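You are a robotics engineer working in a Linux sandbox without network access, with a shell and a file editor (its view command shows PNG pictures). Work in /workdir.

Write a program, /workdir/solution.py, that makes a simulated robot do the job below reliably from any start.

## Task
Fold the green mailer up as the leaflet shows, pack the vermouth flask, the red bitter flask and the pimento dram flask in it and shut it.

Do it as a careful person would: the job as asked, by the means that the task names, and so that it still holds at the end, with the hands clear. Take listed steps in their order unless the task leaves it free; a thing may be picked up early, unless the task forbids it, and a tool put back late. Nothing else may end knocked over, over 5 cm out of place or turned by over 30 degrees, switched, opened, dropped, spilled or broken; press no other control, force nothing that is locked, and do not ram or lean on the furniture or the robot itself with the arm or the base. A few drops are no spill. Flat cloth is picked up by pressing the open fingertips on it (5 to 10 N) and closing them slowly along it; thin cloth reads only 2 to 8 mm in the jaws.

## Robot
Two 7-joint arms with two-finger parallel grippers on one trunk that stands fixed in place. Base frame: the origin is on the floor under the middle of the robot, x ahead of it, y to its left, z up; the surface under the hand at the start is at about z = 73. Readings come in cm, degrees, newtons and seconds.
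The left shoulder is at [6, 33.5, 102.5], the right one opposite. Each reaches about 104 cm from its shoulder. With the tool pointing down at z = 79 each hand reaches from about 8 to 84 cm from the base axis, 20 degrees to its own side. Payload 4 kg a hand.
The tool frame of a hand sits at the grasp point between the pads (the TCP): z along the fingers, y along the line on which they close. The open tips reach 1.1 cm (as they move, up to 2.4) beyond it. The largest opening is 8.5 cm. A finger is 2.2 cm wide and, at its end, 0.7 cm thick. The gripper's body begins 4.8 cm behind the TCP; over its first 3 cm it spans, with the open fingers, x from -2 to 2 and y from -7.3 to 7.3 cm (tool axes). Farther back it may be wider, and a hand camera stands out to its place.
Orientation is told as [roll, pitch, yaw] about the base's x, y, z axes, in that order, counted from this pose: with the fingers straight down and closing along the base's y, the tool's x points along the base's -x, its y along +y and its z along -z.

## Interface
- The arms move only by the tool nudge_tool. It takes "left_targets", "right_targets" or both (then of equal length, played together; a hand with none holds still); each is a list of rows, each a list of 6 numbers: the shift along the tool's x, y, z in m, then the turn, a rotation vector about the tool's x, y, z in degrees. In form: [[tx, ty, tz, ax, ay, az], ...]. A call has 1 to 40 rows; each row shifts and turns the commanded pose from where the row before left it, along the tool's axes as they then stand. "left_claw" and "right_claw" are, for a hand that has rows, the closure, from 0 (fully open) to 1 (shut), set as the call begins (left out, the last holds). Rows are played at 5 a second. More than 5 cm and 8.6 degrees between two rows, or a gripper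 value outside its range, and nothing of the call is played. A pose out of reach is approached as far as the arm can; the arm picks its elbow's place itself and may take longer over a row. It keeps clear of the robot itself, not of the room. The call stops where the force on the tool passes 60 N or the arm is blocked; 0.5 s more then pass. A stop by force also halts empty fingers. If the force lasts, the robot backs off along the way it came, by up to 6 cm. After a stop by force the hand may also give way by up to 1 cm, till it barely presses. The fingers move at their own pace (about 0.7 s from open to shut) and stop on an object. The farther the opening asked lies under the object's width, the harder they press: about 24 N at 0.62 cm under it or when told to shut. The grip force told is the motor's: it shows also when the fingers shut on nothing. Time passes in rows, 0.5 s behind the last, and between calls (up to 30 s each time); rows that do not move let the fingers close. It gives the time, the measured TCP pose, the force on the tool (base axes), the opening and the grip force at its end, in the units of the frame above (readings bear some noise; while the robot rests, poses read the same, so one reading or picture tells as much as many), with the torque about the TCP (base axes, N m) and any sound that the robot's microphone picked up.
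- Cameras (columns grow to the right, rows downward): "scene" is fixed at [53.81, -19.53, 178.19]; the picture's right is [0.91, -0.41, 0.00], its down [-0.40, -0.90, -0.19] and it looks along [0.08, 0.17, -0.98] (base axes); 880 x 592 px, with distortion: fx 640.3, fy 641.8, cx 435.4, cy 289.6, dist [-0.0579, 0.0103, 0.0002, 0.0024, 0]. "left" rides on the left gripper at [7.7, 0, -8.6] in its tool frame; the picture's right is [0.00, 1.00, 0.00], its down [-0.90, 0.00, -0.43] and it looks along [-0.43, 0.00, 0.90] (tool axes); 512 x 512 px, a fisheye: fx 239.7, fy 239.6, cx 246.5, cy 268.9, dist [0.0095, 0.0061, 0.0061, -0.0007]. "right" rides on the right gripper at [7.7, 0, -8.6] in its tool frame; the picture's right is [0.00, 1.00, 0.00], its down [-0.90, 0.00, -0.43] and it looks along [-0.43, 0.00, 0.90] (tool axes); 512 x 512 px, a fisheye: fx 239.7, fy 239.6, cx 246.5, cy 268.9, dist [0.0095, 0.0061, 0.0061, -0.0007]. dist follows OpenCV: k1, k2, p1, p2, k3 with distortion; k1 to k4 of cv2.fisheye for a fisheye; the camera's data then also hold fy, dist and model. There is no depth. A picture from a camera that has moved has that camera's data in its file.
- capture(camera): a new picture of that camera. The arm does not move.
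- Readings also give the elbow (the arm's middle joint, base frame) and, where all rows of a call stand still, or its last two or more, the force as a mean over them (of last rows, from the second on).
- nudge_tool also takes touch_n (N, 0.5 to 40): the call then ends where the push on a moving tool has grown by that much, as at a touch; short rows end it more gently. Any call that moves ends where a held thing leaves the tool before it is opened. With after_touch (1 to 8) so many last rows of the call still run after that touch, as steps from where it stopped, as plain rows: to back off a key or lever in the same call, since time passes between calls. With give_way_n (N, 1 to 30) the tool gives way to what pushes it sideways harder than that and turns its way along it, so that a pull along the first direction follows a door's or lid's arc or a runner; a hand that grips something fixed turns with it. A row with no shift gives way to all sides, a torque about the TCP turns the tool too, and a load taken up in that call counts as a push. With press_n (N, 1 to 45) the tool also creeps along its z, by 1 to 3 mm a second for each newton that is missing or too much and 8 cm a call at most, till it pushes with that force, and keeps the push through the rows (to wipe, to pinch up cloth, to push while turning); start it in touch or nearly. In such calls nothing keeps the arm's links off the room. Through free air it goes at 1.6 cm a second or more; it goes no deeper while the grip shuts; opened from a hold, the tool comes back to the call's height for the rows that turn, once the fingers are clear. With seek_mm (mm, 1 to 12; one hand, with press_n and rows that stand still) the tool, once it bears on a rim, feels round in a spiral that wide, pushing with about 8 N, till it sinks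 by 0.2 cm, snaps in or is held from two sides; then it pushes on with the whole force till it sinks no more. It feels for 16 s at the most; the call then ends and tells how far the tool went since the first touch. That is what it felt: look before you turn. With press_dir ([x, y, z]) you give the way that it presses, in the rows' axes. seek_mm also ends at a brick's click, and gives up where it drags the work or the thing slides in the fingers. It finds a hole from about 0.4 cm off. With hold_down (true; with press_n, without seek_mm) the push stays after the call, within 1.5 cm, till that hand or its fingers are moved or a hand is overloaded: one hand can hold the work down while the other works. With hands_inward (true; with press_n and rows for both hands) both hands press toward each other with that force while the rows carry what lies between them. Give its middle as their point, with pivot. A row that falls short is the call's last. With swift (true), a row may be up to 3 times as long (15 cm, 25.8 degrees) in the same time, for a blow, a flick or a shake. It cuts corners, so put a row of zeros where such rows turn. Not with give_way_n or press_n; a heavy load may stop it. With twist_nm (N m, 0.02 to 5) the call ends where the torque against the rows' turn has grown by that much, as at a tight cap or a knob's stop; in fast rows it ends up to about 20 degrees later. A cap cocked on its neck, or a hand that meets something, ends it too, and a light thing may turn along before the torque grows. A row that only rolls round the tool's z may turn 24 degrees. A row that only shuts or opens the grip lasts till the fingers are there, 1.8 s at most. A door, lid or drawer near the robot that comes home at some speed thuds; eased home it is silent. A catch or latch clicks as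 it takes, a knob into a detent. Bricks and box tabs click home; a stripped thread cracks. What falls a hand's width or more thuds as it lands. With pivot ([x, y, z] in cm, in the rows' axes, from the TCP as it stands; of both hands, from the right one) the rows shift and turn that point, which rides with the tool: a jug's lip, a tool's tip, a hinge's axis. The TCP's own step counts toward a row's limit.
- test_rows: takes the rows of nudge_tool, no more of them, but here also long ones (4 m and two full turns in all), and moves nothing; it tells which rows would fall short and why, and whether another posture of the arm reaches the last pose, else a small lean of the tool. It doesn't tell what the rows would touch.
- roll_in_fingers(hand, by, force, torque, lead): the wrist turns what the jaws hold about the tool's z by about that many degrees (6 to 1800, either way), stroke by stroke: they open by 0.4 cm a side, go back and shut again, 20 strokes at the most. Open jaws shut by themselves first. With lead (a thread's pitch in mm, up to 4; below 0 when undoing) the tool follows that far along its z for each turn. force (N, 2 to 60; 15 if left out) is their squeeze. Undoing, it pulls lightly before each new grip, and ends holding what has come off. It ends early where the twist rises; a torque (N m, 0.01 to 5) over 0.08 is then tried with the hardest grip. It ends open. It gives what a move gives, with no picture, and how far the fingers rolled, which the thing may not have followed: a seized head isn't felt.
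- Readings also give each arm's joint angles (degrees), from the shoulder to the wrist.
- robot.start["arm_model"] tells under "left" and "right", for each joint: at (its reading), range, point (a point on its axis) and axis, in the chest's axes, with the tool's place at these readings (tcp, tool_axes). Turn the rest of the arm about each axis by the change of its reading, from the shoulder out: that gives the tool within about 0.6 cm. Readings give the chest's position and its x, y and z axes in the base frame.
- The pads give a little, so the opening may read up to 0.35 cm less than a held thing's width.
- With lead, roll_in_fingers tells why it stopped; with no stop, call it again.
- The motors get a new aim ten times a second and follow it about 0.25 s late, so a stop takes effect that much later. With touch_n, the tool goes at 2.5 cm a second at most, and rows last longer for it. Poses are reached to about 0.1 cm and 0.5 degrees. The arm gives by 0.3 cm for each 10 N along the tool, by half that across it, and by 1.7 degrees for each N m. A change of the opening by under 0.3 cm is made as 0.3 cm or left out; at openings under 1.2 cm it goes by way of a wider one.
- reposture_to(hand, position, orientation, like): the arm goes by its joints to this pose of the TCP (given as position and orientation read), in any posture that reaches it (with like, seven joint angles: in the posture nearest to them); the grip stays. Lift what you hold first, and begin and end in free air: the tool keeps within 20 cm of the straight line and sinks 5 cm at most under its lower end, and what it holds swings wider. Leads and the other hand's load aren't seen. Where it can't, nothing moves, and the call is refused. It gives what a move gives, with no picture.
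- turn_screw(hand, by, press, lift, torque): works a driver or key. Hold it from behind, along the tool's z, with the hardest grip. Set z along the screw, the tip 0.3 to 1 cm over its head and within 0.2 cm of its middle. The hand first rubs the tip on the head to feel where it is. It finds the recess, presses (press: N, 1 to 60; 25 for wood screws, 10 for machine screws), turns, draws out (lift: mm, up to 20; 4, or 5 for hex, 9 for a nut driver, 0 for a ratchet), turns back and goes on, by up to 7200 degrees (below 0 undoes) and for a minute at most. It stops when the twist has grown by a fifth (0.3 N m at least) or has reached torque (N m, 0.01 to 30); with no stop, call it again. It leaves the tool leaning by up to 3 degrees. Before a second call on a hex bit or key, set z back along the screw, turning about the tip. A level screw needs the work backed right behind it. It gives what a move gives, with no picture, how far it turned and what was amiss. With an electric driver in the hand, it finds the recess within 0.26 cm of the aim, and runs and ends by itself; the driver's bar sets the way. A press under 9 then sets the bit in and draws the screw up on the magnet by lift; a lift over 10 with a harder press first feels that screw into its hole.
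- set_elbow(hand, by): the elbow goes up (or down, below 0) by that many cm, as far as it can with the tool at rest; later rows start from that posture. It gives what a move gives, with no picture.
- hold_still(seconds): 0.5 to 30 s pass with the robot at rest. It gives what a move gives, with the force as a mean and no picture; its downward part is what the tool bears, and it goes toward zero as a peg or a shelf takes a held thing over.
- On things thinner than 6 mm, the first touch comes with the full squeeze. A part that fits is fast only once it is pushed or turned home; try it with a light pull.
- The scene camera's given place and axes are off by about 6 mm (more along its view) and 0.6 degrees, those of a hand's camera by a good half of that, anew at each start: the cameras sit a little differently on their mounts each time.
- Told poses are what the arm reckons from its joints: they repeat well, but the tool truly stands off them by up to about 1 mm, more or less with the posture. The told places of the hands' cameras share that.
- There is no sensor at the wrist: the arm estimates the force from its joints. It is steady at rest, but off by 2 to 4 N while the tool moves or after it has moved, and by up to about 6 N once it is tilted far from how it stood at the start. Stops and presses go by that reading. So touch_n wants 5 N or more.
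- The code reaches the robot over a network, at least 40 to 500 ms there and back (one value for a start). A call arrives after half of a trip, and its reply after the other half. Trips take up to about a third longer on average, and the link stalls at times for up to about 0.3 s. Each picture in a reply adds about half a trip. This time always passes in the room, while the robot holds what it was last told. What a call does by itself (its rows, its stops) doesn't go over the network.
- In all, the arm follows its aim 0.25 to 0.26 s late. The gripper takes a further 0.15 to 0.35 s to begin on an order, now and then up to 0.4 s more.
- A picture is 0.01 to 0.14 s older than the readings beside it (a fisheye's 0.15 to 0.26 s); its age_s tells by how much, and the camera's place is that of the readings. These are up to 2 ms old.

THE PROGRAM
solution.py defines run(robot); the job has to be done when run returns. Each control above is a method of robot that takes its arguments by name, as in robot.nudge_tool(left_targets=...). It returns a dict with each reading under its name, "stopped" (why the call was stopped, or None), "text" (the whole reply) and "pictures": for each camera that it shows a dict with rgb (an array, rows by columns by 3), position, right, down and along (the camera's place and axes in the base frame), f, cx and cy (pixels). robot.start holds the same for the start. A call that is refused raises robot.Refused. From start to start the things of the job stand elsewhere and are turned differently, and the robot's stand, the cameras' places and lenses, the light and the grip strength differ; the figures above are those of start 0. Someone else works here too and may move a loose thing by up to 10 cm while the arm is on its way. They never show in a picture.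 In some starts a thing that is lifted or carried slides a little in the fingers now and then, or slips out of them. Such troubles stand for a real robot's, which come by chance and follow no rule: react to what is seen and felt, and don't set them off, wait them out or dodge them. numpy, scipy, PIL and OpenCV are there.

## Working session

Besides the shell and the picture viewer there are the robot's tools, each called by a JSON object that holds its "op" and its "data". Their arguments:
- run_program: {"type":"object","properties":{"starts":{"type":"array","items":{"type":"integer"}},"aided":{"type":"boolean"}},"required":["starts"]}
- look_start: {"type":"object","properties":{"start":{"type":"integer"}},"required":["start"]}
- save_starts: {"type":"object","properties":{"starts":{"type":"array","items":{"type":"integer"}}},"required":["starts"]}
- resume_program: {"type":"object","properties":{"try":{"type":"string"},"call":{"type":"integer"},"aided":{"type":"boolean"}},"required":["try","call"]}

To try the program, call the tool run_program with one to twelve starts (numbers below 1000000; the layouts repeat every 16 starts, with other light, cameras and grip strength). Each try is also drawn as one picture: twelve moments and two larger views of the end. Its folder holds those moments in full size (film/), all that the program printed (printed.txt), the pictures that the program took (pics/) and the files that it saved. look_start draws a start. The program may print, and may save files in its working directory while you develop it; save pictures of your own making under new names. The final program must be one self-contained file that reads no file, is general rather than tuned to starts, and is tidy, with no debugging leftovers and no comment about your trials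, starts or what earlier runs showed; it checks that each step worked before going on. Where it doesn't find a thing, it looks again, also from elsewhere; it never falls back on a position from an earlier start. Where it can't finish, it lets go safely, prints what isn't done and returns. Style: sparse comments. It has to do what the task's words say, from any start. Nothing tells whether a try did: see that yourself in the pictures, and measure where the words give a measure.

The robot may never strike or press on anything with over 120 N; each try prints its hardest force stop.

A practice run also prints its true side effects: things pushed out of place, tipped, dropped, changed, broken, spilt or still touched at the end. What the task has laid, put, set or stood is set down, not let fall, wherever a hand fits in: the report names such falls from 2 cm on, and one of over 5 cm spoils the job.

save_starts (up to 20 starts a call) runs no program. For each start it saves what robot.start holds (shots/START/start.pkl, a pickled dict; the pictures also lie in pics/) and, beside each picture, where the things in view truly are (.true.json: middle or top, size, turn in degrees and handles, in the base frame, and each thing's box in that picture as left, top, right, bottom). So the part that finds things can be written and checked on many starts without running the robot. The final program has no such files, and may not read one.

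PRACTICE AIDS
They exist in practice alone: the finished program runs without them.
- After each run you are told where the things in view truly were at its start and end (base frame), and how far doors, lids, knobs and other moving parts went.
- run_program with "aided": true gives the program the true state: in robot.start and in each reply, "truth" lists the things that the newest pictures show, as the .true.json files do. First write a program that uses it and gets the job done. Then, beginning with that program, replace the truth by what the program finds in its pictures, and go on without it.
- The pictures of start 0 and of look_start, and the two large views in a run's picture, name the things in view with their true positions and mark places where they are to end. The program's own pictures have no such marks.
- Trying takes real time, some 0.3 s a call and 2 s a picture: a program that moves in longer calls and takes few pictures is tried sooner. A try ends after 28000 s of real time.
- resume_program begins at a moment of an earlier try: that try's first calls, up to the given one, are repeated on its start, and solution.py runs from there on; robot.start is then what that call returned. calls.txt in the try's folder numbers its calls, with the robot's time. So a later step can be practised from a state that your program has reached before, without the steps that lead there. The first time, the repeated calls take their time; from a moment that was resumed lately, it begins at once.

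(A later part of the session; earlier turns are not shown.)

{"op": "run_program", "data": {"starts": [3,5,6,7,9,10], "aided": true}}

```text
start 3: the program ran to its end; ended at 479 s after 246 calls; force stops 0; side effects: kit box right front ear is still touched; kit box right side is still touched; kit box right inner is still touched; kit box right roll is still touched; picture: runs/042_start3/film.png
truly, at the start (base frame, cm): green mailer middle [36.9, 20.9, 73.1], turned -112.0 degrees; vermouth flask middle [43.8, -6.4, 74.1], turned 133.0 degrees; green mailer inside top [37.3, 20.7, 73.3], turned -112.0 degrees; red bitter flask middle [46.8, -18.0, 74.1], turned 126.0 degrees; pimento dram flask middle [59.6, -9.4, 74.1], turned -52.0 degrees; green mailer left back ear middle [49.3, 29.0, 73.1], turned to 0.0 degrees (shut 90.0, open 0.0); green mailer left lid wing middle [57.0, 24.5, 73.1], turned to 0.0 degrees (shut 90.0, open 0.0); green mailer left inner wall middle [43.8, 38.3, 73.1], turned to 0.0 degrees (shut 90.0, open 0.0); green mailer left wall top middle [42.7, 35.5, 73.1], turned to 0.0 degrees (shut 90.0, open 0.0); green mailer left outer wall middle [41.6, 32.6, 73.1], turned to -0.0 degrees (shut 90.0, open 0.0); green mailer lid middle [52.9, 14.6, 73.1], turned to -0.0 degrees (shut 90.0, open 0.0); green mailer back wall middle [45.0, 17.7, 73.1], turned to -0.0 degrees (shut 90.0, open 0.0); green mailer right lid wing middle [49.1, 4.6, 73.1], turned to 0.0 degrees (shut 90.0, open 0.0); green mailer left front ear middle [33.5, 35.3, 73.1], turned to -0.0 degrees (shut 90.0, open 0.0); green mailer tuck flap middle [60.4, 11.6, 73.1], turned to -0.0 degrees (shut 90.0, open 0.0); green mailer right back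 ear middle [40.4, 6.5, 73.1], turned to 0.0 degrees (shut 90.0, open 0.0)
truly, at the end (base frame, cm): green mailer middle [39.4, 5.7, 86.8], turned -99.0 degrees; vermouth flask middle [33.1, -16.0, 74.1], turned -92.0 degrees; green mailer inside top [39.8, 5.8, 87.0], turned -99.0 degrees; red bitter flask middle [46.8, -18.0, 74.1], turned 126.0 degrees; pimento dram flask middle [59.6, -9.4, 74.1], turned -52.0 degrees; green mailer right inner wall middle [37.0, -4.6, 96.4], turned to 118.1 degrees (shut 90.0, open 0.0); green mailer right outer wall middle [37.7, -4.7, 93.8], turned to 1.6 degrees (shut 90.0, open 0.0); green mailer right wall top middle [37.3, -7.1, 95.6], turned to 14.7 degrees (shut 90.0, open 0.0); green mailer right front ear middle [33.8, -1.5, 93.9], turned to 64.5 degrees (shut 90.0, open 0.0); green mailer right back ear middle [41.1, -0.9, 95.7], turned to 77.1 degrees (shut 90.0, open 0.0); green mailer right lid wing middle [43.1, 3.4, 103.6], turned to -1.3 degrees (shut 90.0, open 0.0); green mailer front wall middle [32.9, 7.1, 87.4], turned to 86.0 degrees (shut 90.0, open 0.0); green mailer back wall middle [44.9, 7.3, 90.5], turned to 81.1 degrees (shut 90.0, open 0.0); green mailer lid middle [44.5, 12.1, 97.5], turned to -1.1 degrees (shut 90.0, open 0.0); green mailer left lid wing middle [45.9, 21.0, 91.7], turned to 0.3 degrees (shut 90.0, open 0.0); green mailer left front ear middle [36.7, 15.4, 82.6], turned to 78.7 degrees (shut 90.0, open 0.0)
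truly, parts that move: green mailer left back ear turns from 90 (shut) to 0 (open) degrees: 0 at the start, -2.1 to 154.8 on the way, 77 at the end; green mailer left lid wing turns from 90 (shut) to 0 (open) degrees: 0 at the start, 0 to 0.3 on the way, 0.3 at the end; green mailer left inner wall turns from 90 (shut) to 0 (open) degrees: 0 at the start, 0 to 1.3 on the way, 1.3 at the end; green mailer left wall top turns from 90 (shut) to 0 (open) degrees: 0 at the start, -0.1 to 1.2 on the way, 1.2 at the end; green mailer left outer wall turns from 90 (shut) to 0 (open) degrees: -0 at the start, -0 to 24.3 on the way, 2.2 at the end; green mailer lid turns from 90 (shut) to 0 (open) degrees: -0 at the start, -11 to 10.8 on the way, -1.1 at the end; green mailer back wall turns from 90 (shut) to 0 (open) degrees: -0 at the start, -0 to 135.4 on the way, 81.1 at the end; green mailer right lid wing turns from 90 (shut) to 0 (open) degrees: 0 at the start, -2.2 to 0.2 on the way, -1.3 at the end

start 5: the program ran to its end; ended at 636 s after 304 calls; force stops 0; side effects: none; picture: runs/042_start5/film.png
truly, at the start (base frame, cm): green mailer middle [31.8, 4.0, 73.2], turned -91.0 degrees; vermouth flask middle [27.8, -17.6, 74.4], turned 39.0 degrees; green mailer inside top [32.2, 3.9, 73.3], turned -91.0 degrees; red bitter flask middle [41.3, -31.2, 74.1], turned 80.0 degrees; pimento dram flask middle [47.4, -20.8, 74.1], turned 16.0 degrees; green mailer lid middle [48.9, 3.7, 73.2], turned to 0.0 degrees (shut 90.0, open 0.0); green mailer left lid wing middle [49.2, 14.4, 73.2], turned to 0.0 degrees (shut 90.0, open 0.0); green mailer back wall middle [40.5, 3.8, 73.2], turned to -0.0 degrees (shut 90.0, open 0.0); green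 mailer left back ear middle [40.5, 15.9, 73.2], turned to 0.0 degrees (shut 90.0, open 0.0); green mailer tuck flap middle [57.1, 3.5, 73.1], turned to 0.0 degrees (shut 90.0, open 0.0); green mailer right lid wing middle [48.9, -7.0, 73.2], turned to 0.0 degrees (shut 90.0, open 0.0); green mailer left outer wall middle [32.0, 16.6, 73.2], turned to -0.0 degrees (shut 90.0, open 0.0); green mailer right inner wall middle [31.5, -14.8, 73.2], turned to -0.0 degrees (shut 90.0, open 0.0); green mailer left wall top middle [32.0, 19.6, 73.2], turned to -0.0 degrees (shut 90.0, open 0.0); green mailer right back ear middle [40.1, -8.3, 73.2], turned to -0.0 degrees (shut 90.0, open 0.0); green mailer left inner wall middle [32.1, 22.7, 73.2], turned to -0.0 degrees (shut 90.0, open 0.0)
truly, at the end (base frame, cm): green mailer middle [41.4, 14.1, 73.1], turned -87.0 degrees; vermouth flask middle [33.6, -22.0, 74.1], turned -90.0 degrees; green mailer inside top [41.8, 14.1, 73.3], turned -87.0 degrees; red bitter flask middle [41.3, -31.2, 74.1], turned 80.0 degrees; pimento dram flask middle [47.4, -20.8, 74.1], turned 16.0 degrees; green mailer right lid wing middle [50.2, 3.9, 84.3], turned to 0.1 degrees (shut 90.0, open 0.0); green mailer right wall top middle [42.1, 1.0, 77.8], turned to 51.9 degrees (shut 90.0, open 0.0); green mailer right inner wall middle [41.9, 3.7, 78.7], turned to 63.9 degrees (shut 90.0, open 0.0); green mailer left lid wing middle [49.1, 25.3, 84.3], turned to -0.7 degrees (shut 90.0, open 0.0); green mailer right front ear middle [38.0, 4.4, 76.2], turned to 89.4 degrees (shut 90.0, open 0.0); green mailer right outer wall middle [42.0, 2.6, 75.3], turned to 51.5 degrees (shut 90.0, open 0.0); green mailer right back ear middle [45.8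, 4.8, 76.2], turned to 89.4 degrees (shut 90.0, open 0.0); green mailer left inner wall middle [40.4, 32.8, 73.3], turned to -0.0 degrees (shut 90.0, open 0.0); green mailer tuck flap middle [51.4, 14.7, 92.1], turned to 0.7 degrees (shut 90.0, open 0.0); green mailer left wall top middle [40.5, 29.8, 73.2], turned to -0.0 degrees (shut 90.0, open 0.0); green mailer lid middle [49.6, 14.6, 84.1], turned to -1.2 degrees (shut 90.0, open 0.0)
truly, parts that move: green mailer lid turns from 90 (shut) to 0 (open) degrees: 0 at the start, -11.2 to 11 on the way, -1.2 at the end; green mailer left lid wing turns from 90 (shut) to 0 (open) degrees: 0 at the start, -0.7 to 0 on the way, -0.7 at the end; green mailer back wall turns from 90 (shut) to 0 (open) degrees: -0 at the start, -0.1 to 135.3 on the way, 78.4 at the end; green mailer left back ear turns from 90 (shut) to 0 (open) degrees: 0 at the start, -2 to 155.8 on the way, 91.6 at the end; green mailer tuck flap turns from 90 (shut) to 0 (open) degrees: 0 at the start, 0 to 0.7 on the way, 0.7 at the end; green mailer right lid wing turns from 90 (shut) to 0 (open) degrees: 0 at the start, 0 to 0.2 on the way, 0.1 at the end; green mailer left outer wall turns from 90 (shut) to 0 (open) degrees: -0 at the start, -0 to 5.1 on the way, 0.9 at the end; green mailer right inner wall turns from 90 (shut) to 0 (open) degrees: -0 at the start, -0 to 111.8 on the way, 63.9 at the end

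start 6: the program ran to its end; ended at 543 s after 316 calls; force stops 0; side effects: none; picture: runs/042_start6/film.png
truly, at the start (base frame, cm): green mailer middle [40.3, 20.4, 73.1], turned -64.0 degrees; vermouth flask middle [38.3, -4.7, 74.1], turned 139.0 degrees; green mailer inside top [40.7, 20.6, 73.3], turned -64.0 degrees; red bitter flask middle [33.9, -22.0, 74.1], turned -115.0 degrees; pimento dram flask middle [49.0, -14.7, 74.1], turned 130.0 degrees; green mailer back wall middle [48.1, 24.2, 73.1], turned to -0.0 degrees (shut 90.0, open 0.0); green mailer right back ear middle [53.3, 13.3, 73.1], turned to 0.0 degrees (shut 90.0, open 0.0); green mailer lid middle [55.7, 27.9, 73.1], turned to -0.0 degrees (shut 90.0, open 0.0); green mailer right lid wing middle [60.6, 18.4, 73.1], turned to 0.0 degrees (shut 90.0, open 0.0); green mailer right outer wall middle [45.8, 9.1, 73.1], turned to -0.0 degrees (shut 90.0, open 0.0); green mailer right wall top middle [47.2, 6.3, 73.1], turned to 0.0 degrees (shut 90.0, open 0.0); green mailer left back ear middle [42.7, 35.0, 73.1], turned to 0.0 degrees (shut 90.0, open 0.0); green mailer left lid wing middle [51.2, 37.6, 73.1], turned to 0.0 degrees (shut 90.0, open 0.0); green mailer tuck flap middle [63.0, 31.5, 73.1], turned to -0.0 degrees (shut 90.0, open 0.0); green mailer right inner wall middle [48.5, 3.6, 73.1], turned to 0.0 degrees (shut 90.0, open 0.0); green mailer front wall middle [32.6, 16.7, 73.1], turned to 0.0 degrees (shut 90.0, open 0.0)
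truly, at the end (base frame, cm): green mailer middle [44.1, 13.4, 73.1], turned -78.0 degrees; vermouth flask middle [46.7, -24.9, 74.1], turned -90.0 degrees; green mailer inside top [44.5, 13.5, 73.3], turned -78.0 degrees; red bitter flask middle [33.9, -22.0, 74.1], turned -115.0 degrees; pimento dram flask middle [60.3, -20.5, 74.1], turned -90.0 degrees; green mailer left lid wing middle [50.2, 25.6, 84.2], turned to -1.0 degrees (shut 90.0, open 0.0); green mailer right wall top middle [46.7, 0.4, 77.8], turned to 45.1 degrees (shut 90.0, open 0.0); green mailer right inner wall middle [46.2, 3.1, 78.8], turned to 68.7 degrees (shut 90.0, open 0.0); green mailer right lid wing middle [54.5, 4.6, 84.3], turned to -0.1 degrees (shut 90.0, open 0.0); green mailer left inner wall middle [40.3, 31.7, 73.3], turned to 0.0 degrees (shut 90.0, open 0.0); green mailer right front ear middle [42.2, 3.3, 76.3], turned to 89.3 degrees (shut 90.0, open 0.0); green mailer left back ear middle [46.0, 23.4, 76.3], turned to 90.5 degrees (shut 90.0, open 0.0); green mailer left wall top middle [40.9, 28.7, 73.2], turned to -0.1 degrees (shut 90.0, open 0.0); green mailer right outer wall middle [46.4, 2.1, 75.3], turned to 51.8 degrees (shut 90.0, open 0.0); green mailer left front ear middle [38.4, 21.9, 76.3], turned to 88.9 degrees (shut 90.0, open 0.0); green mailer tuck flap middle [54.1, 15.4, 92.0], turned to 0.7 degrees (shut 90.0, open 0.0)
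truly, parts that move: green mailer back wall turns from 90 (shut) to 0 (open) degrees: -0 at the start, -0 to 135.2 on the way, 77.5 at the end; green mailer right back ear turns from 90 (shut) to 0 (open) degrees: 0 at the start, -1.3 to 158.3 on the way, 89.3 at the end; green mailer lid turns from 90 (shut) to 0 (open) degrees: -0 at the start, -10.9 to 10.7 on the way, -0.8 at the end; green mailer right lid wing turns from 90 (shut) to 0 (open) degrees: 0 at the start, -0.1 to 0.2 on the way, -0.1 at the end; green mailer right outer wall turns from 90 (shut) to 0 (open) degrees: -0 at the start, -0 to 90.4 on the way, 51.8 at the end; green mailer right wall top turns from 90 (shut) to 0 (open) degrees: 0 at the start, -0.1 to 79.4 on the way, 45.1 at the end; green mailer left back ear turns from 90 (shut) to 0 (open) degrees: 0 at the start, -1.8 to 153.9 on the way, 90.5 at the end; green mailer left lid wing turns from 90 (shut) to 0 (open) degrees: 0 at the start, -1 to 0.1 on the way, -1 at the end

start 7: the program ran to its end; ended at 472 s after 234 calls; force stops 0; side effects: kit box right back ear is still touched; kit box right side is still touched; kit box right inner is still touched; kit box right roll is still touched; picture: runs/042_start7/film.png
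truly, at the start (base frame, cm): green mailer middle [41.5, 22.2, 73.1], turned -82.0 degrees; vermouth flask middle [27.0, -9.0, 74.1], turned -82.0 degrees; green mailer inside top [41.8, 22.2, 73.3], turned -82.0 degrees; red bitter flask middle [36.1, -23.9, 74.1], turned -45.0 degrees; pimento dram flask middle [49.4, -8.9, 74.1], turned -17.0 degrees; green mailer left back ear middle [48.1, 35.4, 73.1], turned to 0.0 degrees (shut 90.0, open 0.0); green mailer back wall middle [50.0, 23.4, 73.1], turned to -0.0 degrees (shut 90.0, open 0.0); green mailer left outer wall middle [39.6, 34.6, 73.1], turned to -0.0 degrees (shut 90.0, open 0.0); green mailer right inner wall middle [44.2, 3.6, 73.1], turned to 0.0 degrees (shut 90.0, open 0.0); green mailer left wall top middle [39.2, 37.7, 73.1], turned to 0.0 degrees (shut 90.0, open 0.0); green mailer left lid wing middle [57.0, 35.3, 73.1], turned to 0.0 degrees (shut 90.0, open 0.0); green mailer lid middle [58.4, 24.6, 73.1], turned to -0.0 degrees (shut 90.0, open 0.0); green mailer right wall top middle [43.7, 6.6, 73.1], turned to 0.0 degrees (shut 90.0, open 0.0); green mailer left inner wall middle [38.7, 40.7, 73.1], turned to 0.0 degrees (shut 90.0, open 0.0); green mailer left front ear middle [31.3, 32.9, 73.1], turned to -0.0 degrees (shut 90.0, open 0.0); green mailer front wall middle [32.9, 20.9, 73.1], turned to 0.0 degrees (shut 90.0, open 0.0)
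truly, at the end (base frame, cm): green mailer middle [40.7, 5.4, 86.6], turned -99.0 degrees; vermouth flask middle [29.1, -14.9, 74.1], turned -90.0 degrees; green mailer inside top [41.0, 5.5, 86.9], turned -99.0 degrees; red bitter flask middle [36.1, -23.9, 74.1], turned -45.0 degrees; pimento dram flask middle [49.0, -16.0, 74.1], turned -90.0 degrees; green mailer right inner wall middle [38.5, -4.7, 96.5], turned to 122.6 degrees (shut 90.0, open 0.0); green mailer right outer wall middle [39.1, -4.8, 93.9], turned to 2.4 degrees (shut 90.0, open 0.0); green mailer right wall top middle [38.7, -7.2, 95.8], turned to 9.4 degrees (shut 90.0, open 0.0); green mailer right back ear middle [42.4, -1.5, 95.7], turned to 67.0 degrees (shut 90.0, open 0.0); green mailer right front ear middle [34.9, -1.1, 93.9], turned to 76.7 degrees (shut 90.0, open 0.0); green mailer right lid wing middle [43.7, 3.4, 103.3], turned to -1.3 degrees (shut 90.0, open 0.0); green mailer back wall middle [46.0, 7.1, 90.3], turned to 86.2 degrees (shut 90.0, open 0.0); green mailer front wall middle [33.8, 6.8, 87.2], turned to 77.0 degrees (shut 90.0, open 0.0); green mailer lid middle [45.0, 12.0, 97.1], turned to -1.3 degrees (shut 90.0, open 0.0); green mailer left lid wing middle [46.3, 20.8, 91.1], turned to 0.1 degrees (shut 90.0, open 0.0); green mailer tuck flap middle [44.0, 16.8, 103.6], turned to 0.6 degrees (shut 90.0, open 0.0)
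truly, parts that move: green mailer left back ear turns from 90 (shut) to 0 (open) degrees: 0 at the start, -1.9 to 157.9 on the way, 76.7 at the end; green mailer back wall turns from 90 (shut) to 0 (open) degrees: -0 at the start, -0 to 135.2 on the way, 86.2 at the end; green mailer left outer wall turns from 90 (shut) to 0 (open) degrees: -0 at the start, -1.3 to 23.9 on the way, -1.3 at the end; green mailer right inner wall turns from 90 (shut) to 0 (open) degrees: 0 at the start, 0 to 122.6 on the way, 122.6 at the end; green mailer left wall top turns from 90 (shut) to 0 (open) degrees: 0 at the start, -0.7 to 0 on the way, -0.7 at the end; green mailer left lid wing turns from 90 (shut) to 0 (open) degrees: 0 at the start, -1.1 to 0.1 on the way, 0.1 at the end; green mailer lid turns from 90 (shut) to 0 (open) degrees: -0 at the start, -11.9 to 10.5 on the way, -1.3 at the end; green mailer right wall top turns from 90 (shut) to 0 (open) degrees: 0 at the start, -0.1 to 74 on the way, 9.4 at the end

start 9: the program ran to its end; ended at 587 s after 338 calls; force stops 0; side effects: none; picture: runs/042_start9/film.png
truly, at the start (base frame, cm): green mailer middle [34.4, 23.2, 73.2], turned -111.0 degrees; vermouth flask middle [39.1, -4.1, 74.1], turned 148.0 degrees; green mailer inside top [34.7, 23.0, 73.3], turned -111.0 degrees; red bitter flask middle [37.5, -16.7, 74.1], turned -71.0 degrees; pimento dram flask middle [25.8, -5.5, 74.1], turned -36.0 degrees; green mailer left back ear middle [46.7, 31.4, 73.2], turned to -0.0 degrees (shut 90.0, open 0.0); green mailer left wall top middle [40.0, 37.8, 73.2], turned to -0.0 degrees (shut 90.0, open 0.0); green mailer left inner wall middle [41.1, 40.6, 73.2], turned to 0.0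 degrees (shut 90.0, open 0.0); green mailer left outer wall middle [38.9, 34.9, 73.2], turned to 0.0 degrees (shut 90.0, open 0.0); green mailer left lid wing middle [54.4, 27.0, 73.1], turned to 0.0 degrees (shut 90.0, open 0.0); green mailer left front ear middle [30.8, 37.5, 73.2], turned to -0.0 degrees (shut 90.0, open 0.0); green mailer back wall middle [42.5, 20.1, 73.2], turned to -0.1 degrees (shut 90.0, open 0.0); green mailer lid middle [50.4, 17.0, 73.1], turned to 0.0 degrees (shut 90.0, open 0.0); green mailer right lid wing middle [46.7, 7.0, 73.1], turned to 0.0 degrees (shut 90.0, open 0.0); green mailer front wall middle [26.3, 26.3, 73.2], turned to -0.0 degrees (shut 90.0, open 0.0); green mailer tuck flap middle [58.0, 14.1, 73.2], turned to -0.0 degrees (shut 90.0, open 0.0)
truly, at the end (base frame, cm): green mailer middle [44.2, 13.4, 73.1], turned -88.0 degrees; vermouth flask middle [50.4, -21.0, 74.1], turned -90.0 degrees; green mailer inside top [44.6, 13.4, 73.3], turned -88.0 degrees; red bitter flask middle [49.7, -30.0, 74.1], turned -90.0 degrees; pimento dram flask middle [36.2, -27.0, 74.1], turned -90.0 degrees; green mailer left lid wing middle [52.2, 24.3, 84.3], turned to -0.2 degrees (shut 90.0, open 0.0); green mailer right wall top middle [44.6, 0.2, 77.8], turned to 50.0 degrees (shut 90.0, open 0.0); green mailer right lid wing middle [52.9, 2.9, 84.3], turned to 0.2 degrees (shut 90.0, open 0.0); green mailer right inner wall middle [44.5, 2.9, 78.7], turned to 65.6 degrees (shut 90.0, open 0.0); green mailer right front ear middle [40.6, 3.7, 76.3], turned to 89.6 degrees (shut 90.0, open 0.0); green mailer right outer wall middle [44.5, 1.8, 75.3], turned to 51.7 degrees (shut 90.0, open 0.0); green mailer left inner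 wall middle [43.6, 32.1, 73.3], turned to 0.0 degrees (shut 90.0, open 0.0); green mailer left front ear middle [40.0, 22.7, 76.3], turned to 90.2 degrees (shut 90.0, open 0.0); green mailer left wall top middle [43.7, 29.0, 73.2], turned to -0.0 degrees (shut 90.0, open 0.0); green mailer right back ear middle [48.4, 4.0, 76.3], turned to 89.5 degrees (shut 90.0, open 0.0); green mailer left back ear middle [47.8, 22.9, 76.3], turned to 91.1 degrees (shut 90.0, open 0.0)
truly, parts that move: green mailer left back ear turns from 90 (shut) to 0 (open) degrees: -0 at the start, -2.1 to 154.9 on the way, 91.1 at the end; green mailer left wall top turns from 90 (shut) to 0 (open) degrees: -0 at the start, -0.1 to -0 on the way, -0 at the end; green mailer left inner wall turns from 90 (shut) to 0 (open) degrees: 0 at the start, 0 to 0.1 on the way, 0 at the end; green mailer left outer wall turns from 90 (shut) to 0 (open) degrees: 0 at the start, -0.1 to 2.6 on the way, 0.9 at the end; green mailer left lid wing turns from 90 (shut) to 0 (open) degrees: 0 at the start, -0.2 to 0 on the way, -0.2 at the end; green mailer left front ear turns from 90 (shut) to 0 (open) degrees: -0 at the start, -0 to 154.2 on the way, 90.2 at the end; green mailer back wall turns from 90 (shut) to 0 (open) degrees: -0.1 at the start, -0.1 to 135.3 on the way, 77.9 at the end; green mailer lid turns from 90 (shut) to 0 (open) degrees: 0 at the start, -11.5 to 10.7 on the way, -1.3 at the end

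start 10: the program ran to its end; ended at 416 s after 230 calls; force stops 0; side effects: kit box right side is still touched; kit box right inner is still touched; picture: runs/042_start10/film.png
truly, at the start (base frame, cm): green mailer middle [42.4, 12.7, 73.2], turned -72.0 degrees; vermouth flask middle [40.4, -4.3, 74.4], turned -95.0 degrees; green mailer inside top [42.7, 12.8, 73.3], turned -72.0 degrees; red bitter flask middle [34.0, -14.1, 74.1], turned -118.0 degrees; pimento dram flask middle [56.2, -8.3, 74.1], turned -45.0 degrees; green mailer back wall middle [50.6, 15.3, 73.2], turned to -0.0 degrees (shut 90.0, open 0.0); green mailer left outer wall middle [38.5, 24.7, 73.2], turned to -0.0 degrees (shut 90.0, open 0.0); green mailer front wall middle [34.1, 10.1, 73.2], turned to 0.0 degrees (shut 90.0, open 0.0); green mailer left back ear middle [46.8, 26.8, 73.2], turned to 0.0 degrees (shut 90.0, open 0.0); green mailer left wall top middle [37.6, 27.7, 73.2], turned to -0.0 degrees (shut 90.0, open 0.0); green mailer left front ear middle [30.6, 21.6, 73.1], turned to 0.0 degrees (shut 90.0, open 0.0); green mailer right outer wall middle [46.2, 0.7, 73.1], turned to -0.0 degrees (shut 90.0, open 0.0); green mailer lid middle [58.7, 17.9, 73.2], turned to 0.0 degrees (shut 90.0, open 0.0); green mailer left inner wall middle [36.7, 30.5, 73.2], turned to -0.0 degrees (shut 90.0, open 0.0); green mailer right back ear middle [54.2, 3.8, 73.2], turned to -0.0 degrees (shut 90.0, open 0.0); green mailer left lid wing middle [55.6, 28.2, 73.1], turned to 0.0 degrees (shut 90.0, open 0.0)
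truly, at the end (base frame, cm): green mailer middle [40.3, 1.5, 98.5], turned -75.0 degrees; vermouth flask middle [46.0, -20.9, 74.1], turned -90.0 degrees; green mailer inside top [40.7, 1.4, 98.7], turned -75.0 degrees; red bitter flask middle [32.8, -19.9, 74.1], turned -90.0 degrees; pimento dram flask middle [62.8, -10.5, 74.1], turned -90.0 degrees; green mailer right wall top middle [41.2, -9.1, 95.5], turned to 58.9 degrees (shut 90.0, open 0.0); green mailer right inner wall middle [41.5, -7.1, 94.0], turned to 120.5 degrees (shut 90.0, open 0.0); green mailer right outer wall middle [41.7, -7.2, 93.3], turned to 90.5 degrees (shut 90.0, open 0.0); green mailer right front ear middle [38.5, -6.9, 92.6], turned to 89.9 degrees (shut 90.0, open 0.0); green mailer right back ear middle [44.8, -6.8, 94.2], turned to 89.9 degrees (shut 90.0, open 0.0); green mailer right lid wing middle [46.3, -14.1, 99.7], turned to -1.2 degrees (shut 90.0, open 0.0); green mailer front wall middle [34.2, -0.6, 98.9], turned to 90.5 degrees (shut 90.0, open 0.0); green mailer back wall middle [45.6, -0.5, 101.7], turned to 90.5 degrees (shut 90.0, open 0.0); green mailer lid middle [44.3, -6.8, 107.3], turned to -1.0 degrees (shut 90.0, open 0.0); green mailer tuck flap middle [43.1, -12.8, 112.6], turned to 0.9 degrees (shut 90.0, open 0.0); green mailer left front ear middle [34.8, 6.4, 106.7], turned to 73.4 degrees (shut 90.0, open 0.0)
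truly, parts that move: green mailer back wall turns from 90 (shut) to 0 (open) degrees: -0 at the start, -0 to 135.1 on the way, 90.5 at the end; green mailer left outer wall turns from 90 (shut) to 0 (open) degrees: -0 at the start, -0 to 22.9 on the way, 5.2 at the end; green mailer front wall turns from 90 (shut) to 0 (open) degrees: 0 at the start, 0 to 132.1 on the way, 90.5 at the end; green mailer left back ear turns from 90 (shut) to 0 (open) degrees: 0 at the start, -1.7 to 156.1 on the way, 89.3 at the end; green mailer left wall top turns from 90 (shut) to 0 (open) degrees: -0 at the start, -0.9 to -0 on the way, -0.9 at the end; green mailer left front ear turns from 90 (shut) to 0 (open) degrees: 0 at the start, 0 to 153.9 on the way, 73.4 at the end; green mailer right outer wall turns from 90 (shut) to 0 (open) degrees: -0 at the start, -0 to 90.6 on the way, 90.5 at the end; green mailer lid turns from 90 (shut) to 0 (open) degrees: 0 at the start, -10.5 to 10.7 on the way, -1 at the end
```

```bash
cd /workdir; wc -l dev/*.py
```

```text
    18 dev/base.py
    16 dev/build.py
    18 dev/cam.py
    20 dev/colors.py
    82 dev/debug.py
    22 dev/e1.py
    29 dev/e2.py
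    32 dev/e3.py
    42 dev/e4.py
    44 dev/e5.py
    31 dev/e6.py
    16 dev/ed.py
    55 dev/f1.py
    82 dev/f2.py
    31 dev/g1.py
    79 dev/g2.py
     6 dev/h1.py
   127 dev/h_lib.py
    28 dev/i1.py
    17 dev/j1.py
    19 dev/k1.py
     9 dev/k2.py
   218 dev/k_lib.py
   122 dev/lib0.py
    31 dev/mock.py
     7 dev/mock_extra.py
    21 dev/mont.py
    22 dev/ortho16.py
   110 dev/p1_geom.py
   268 dev/p2_vision.py
   167 dev/p3_arms.py
   866 dev/p4_job.py
    29 dev/reach.py
    35 dev/replay.py
    29 dev/sweep.py
     9 dev/t1.py
    18 dev/t2.py
    40 dev/t3.py
    15 dev/t4.py
    18 dev/t5.py
    21 dev/t6.py
    24 dev/v.py
     4 dev/x.py
    31 dev/x_base.py
  2928 total
```

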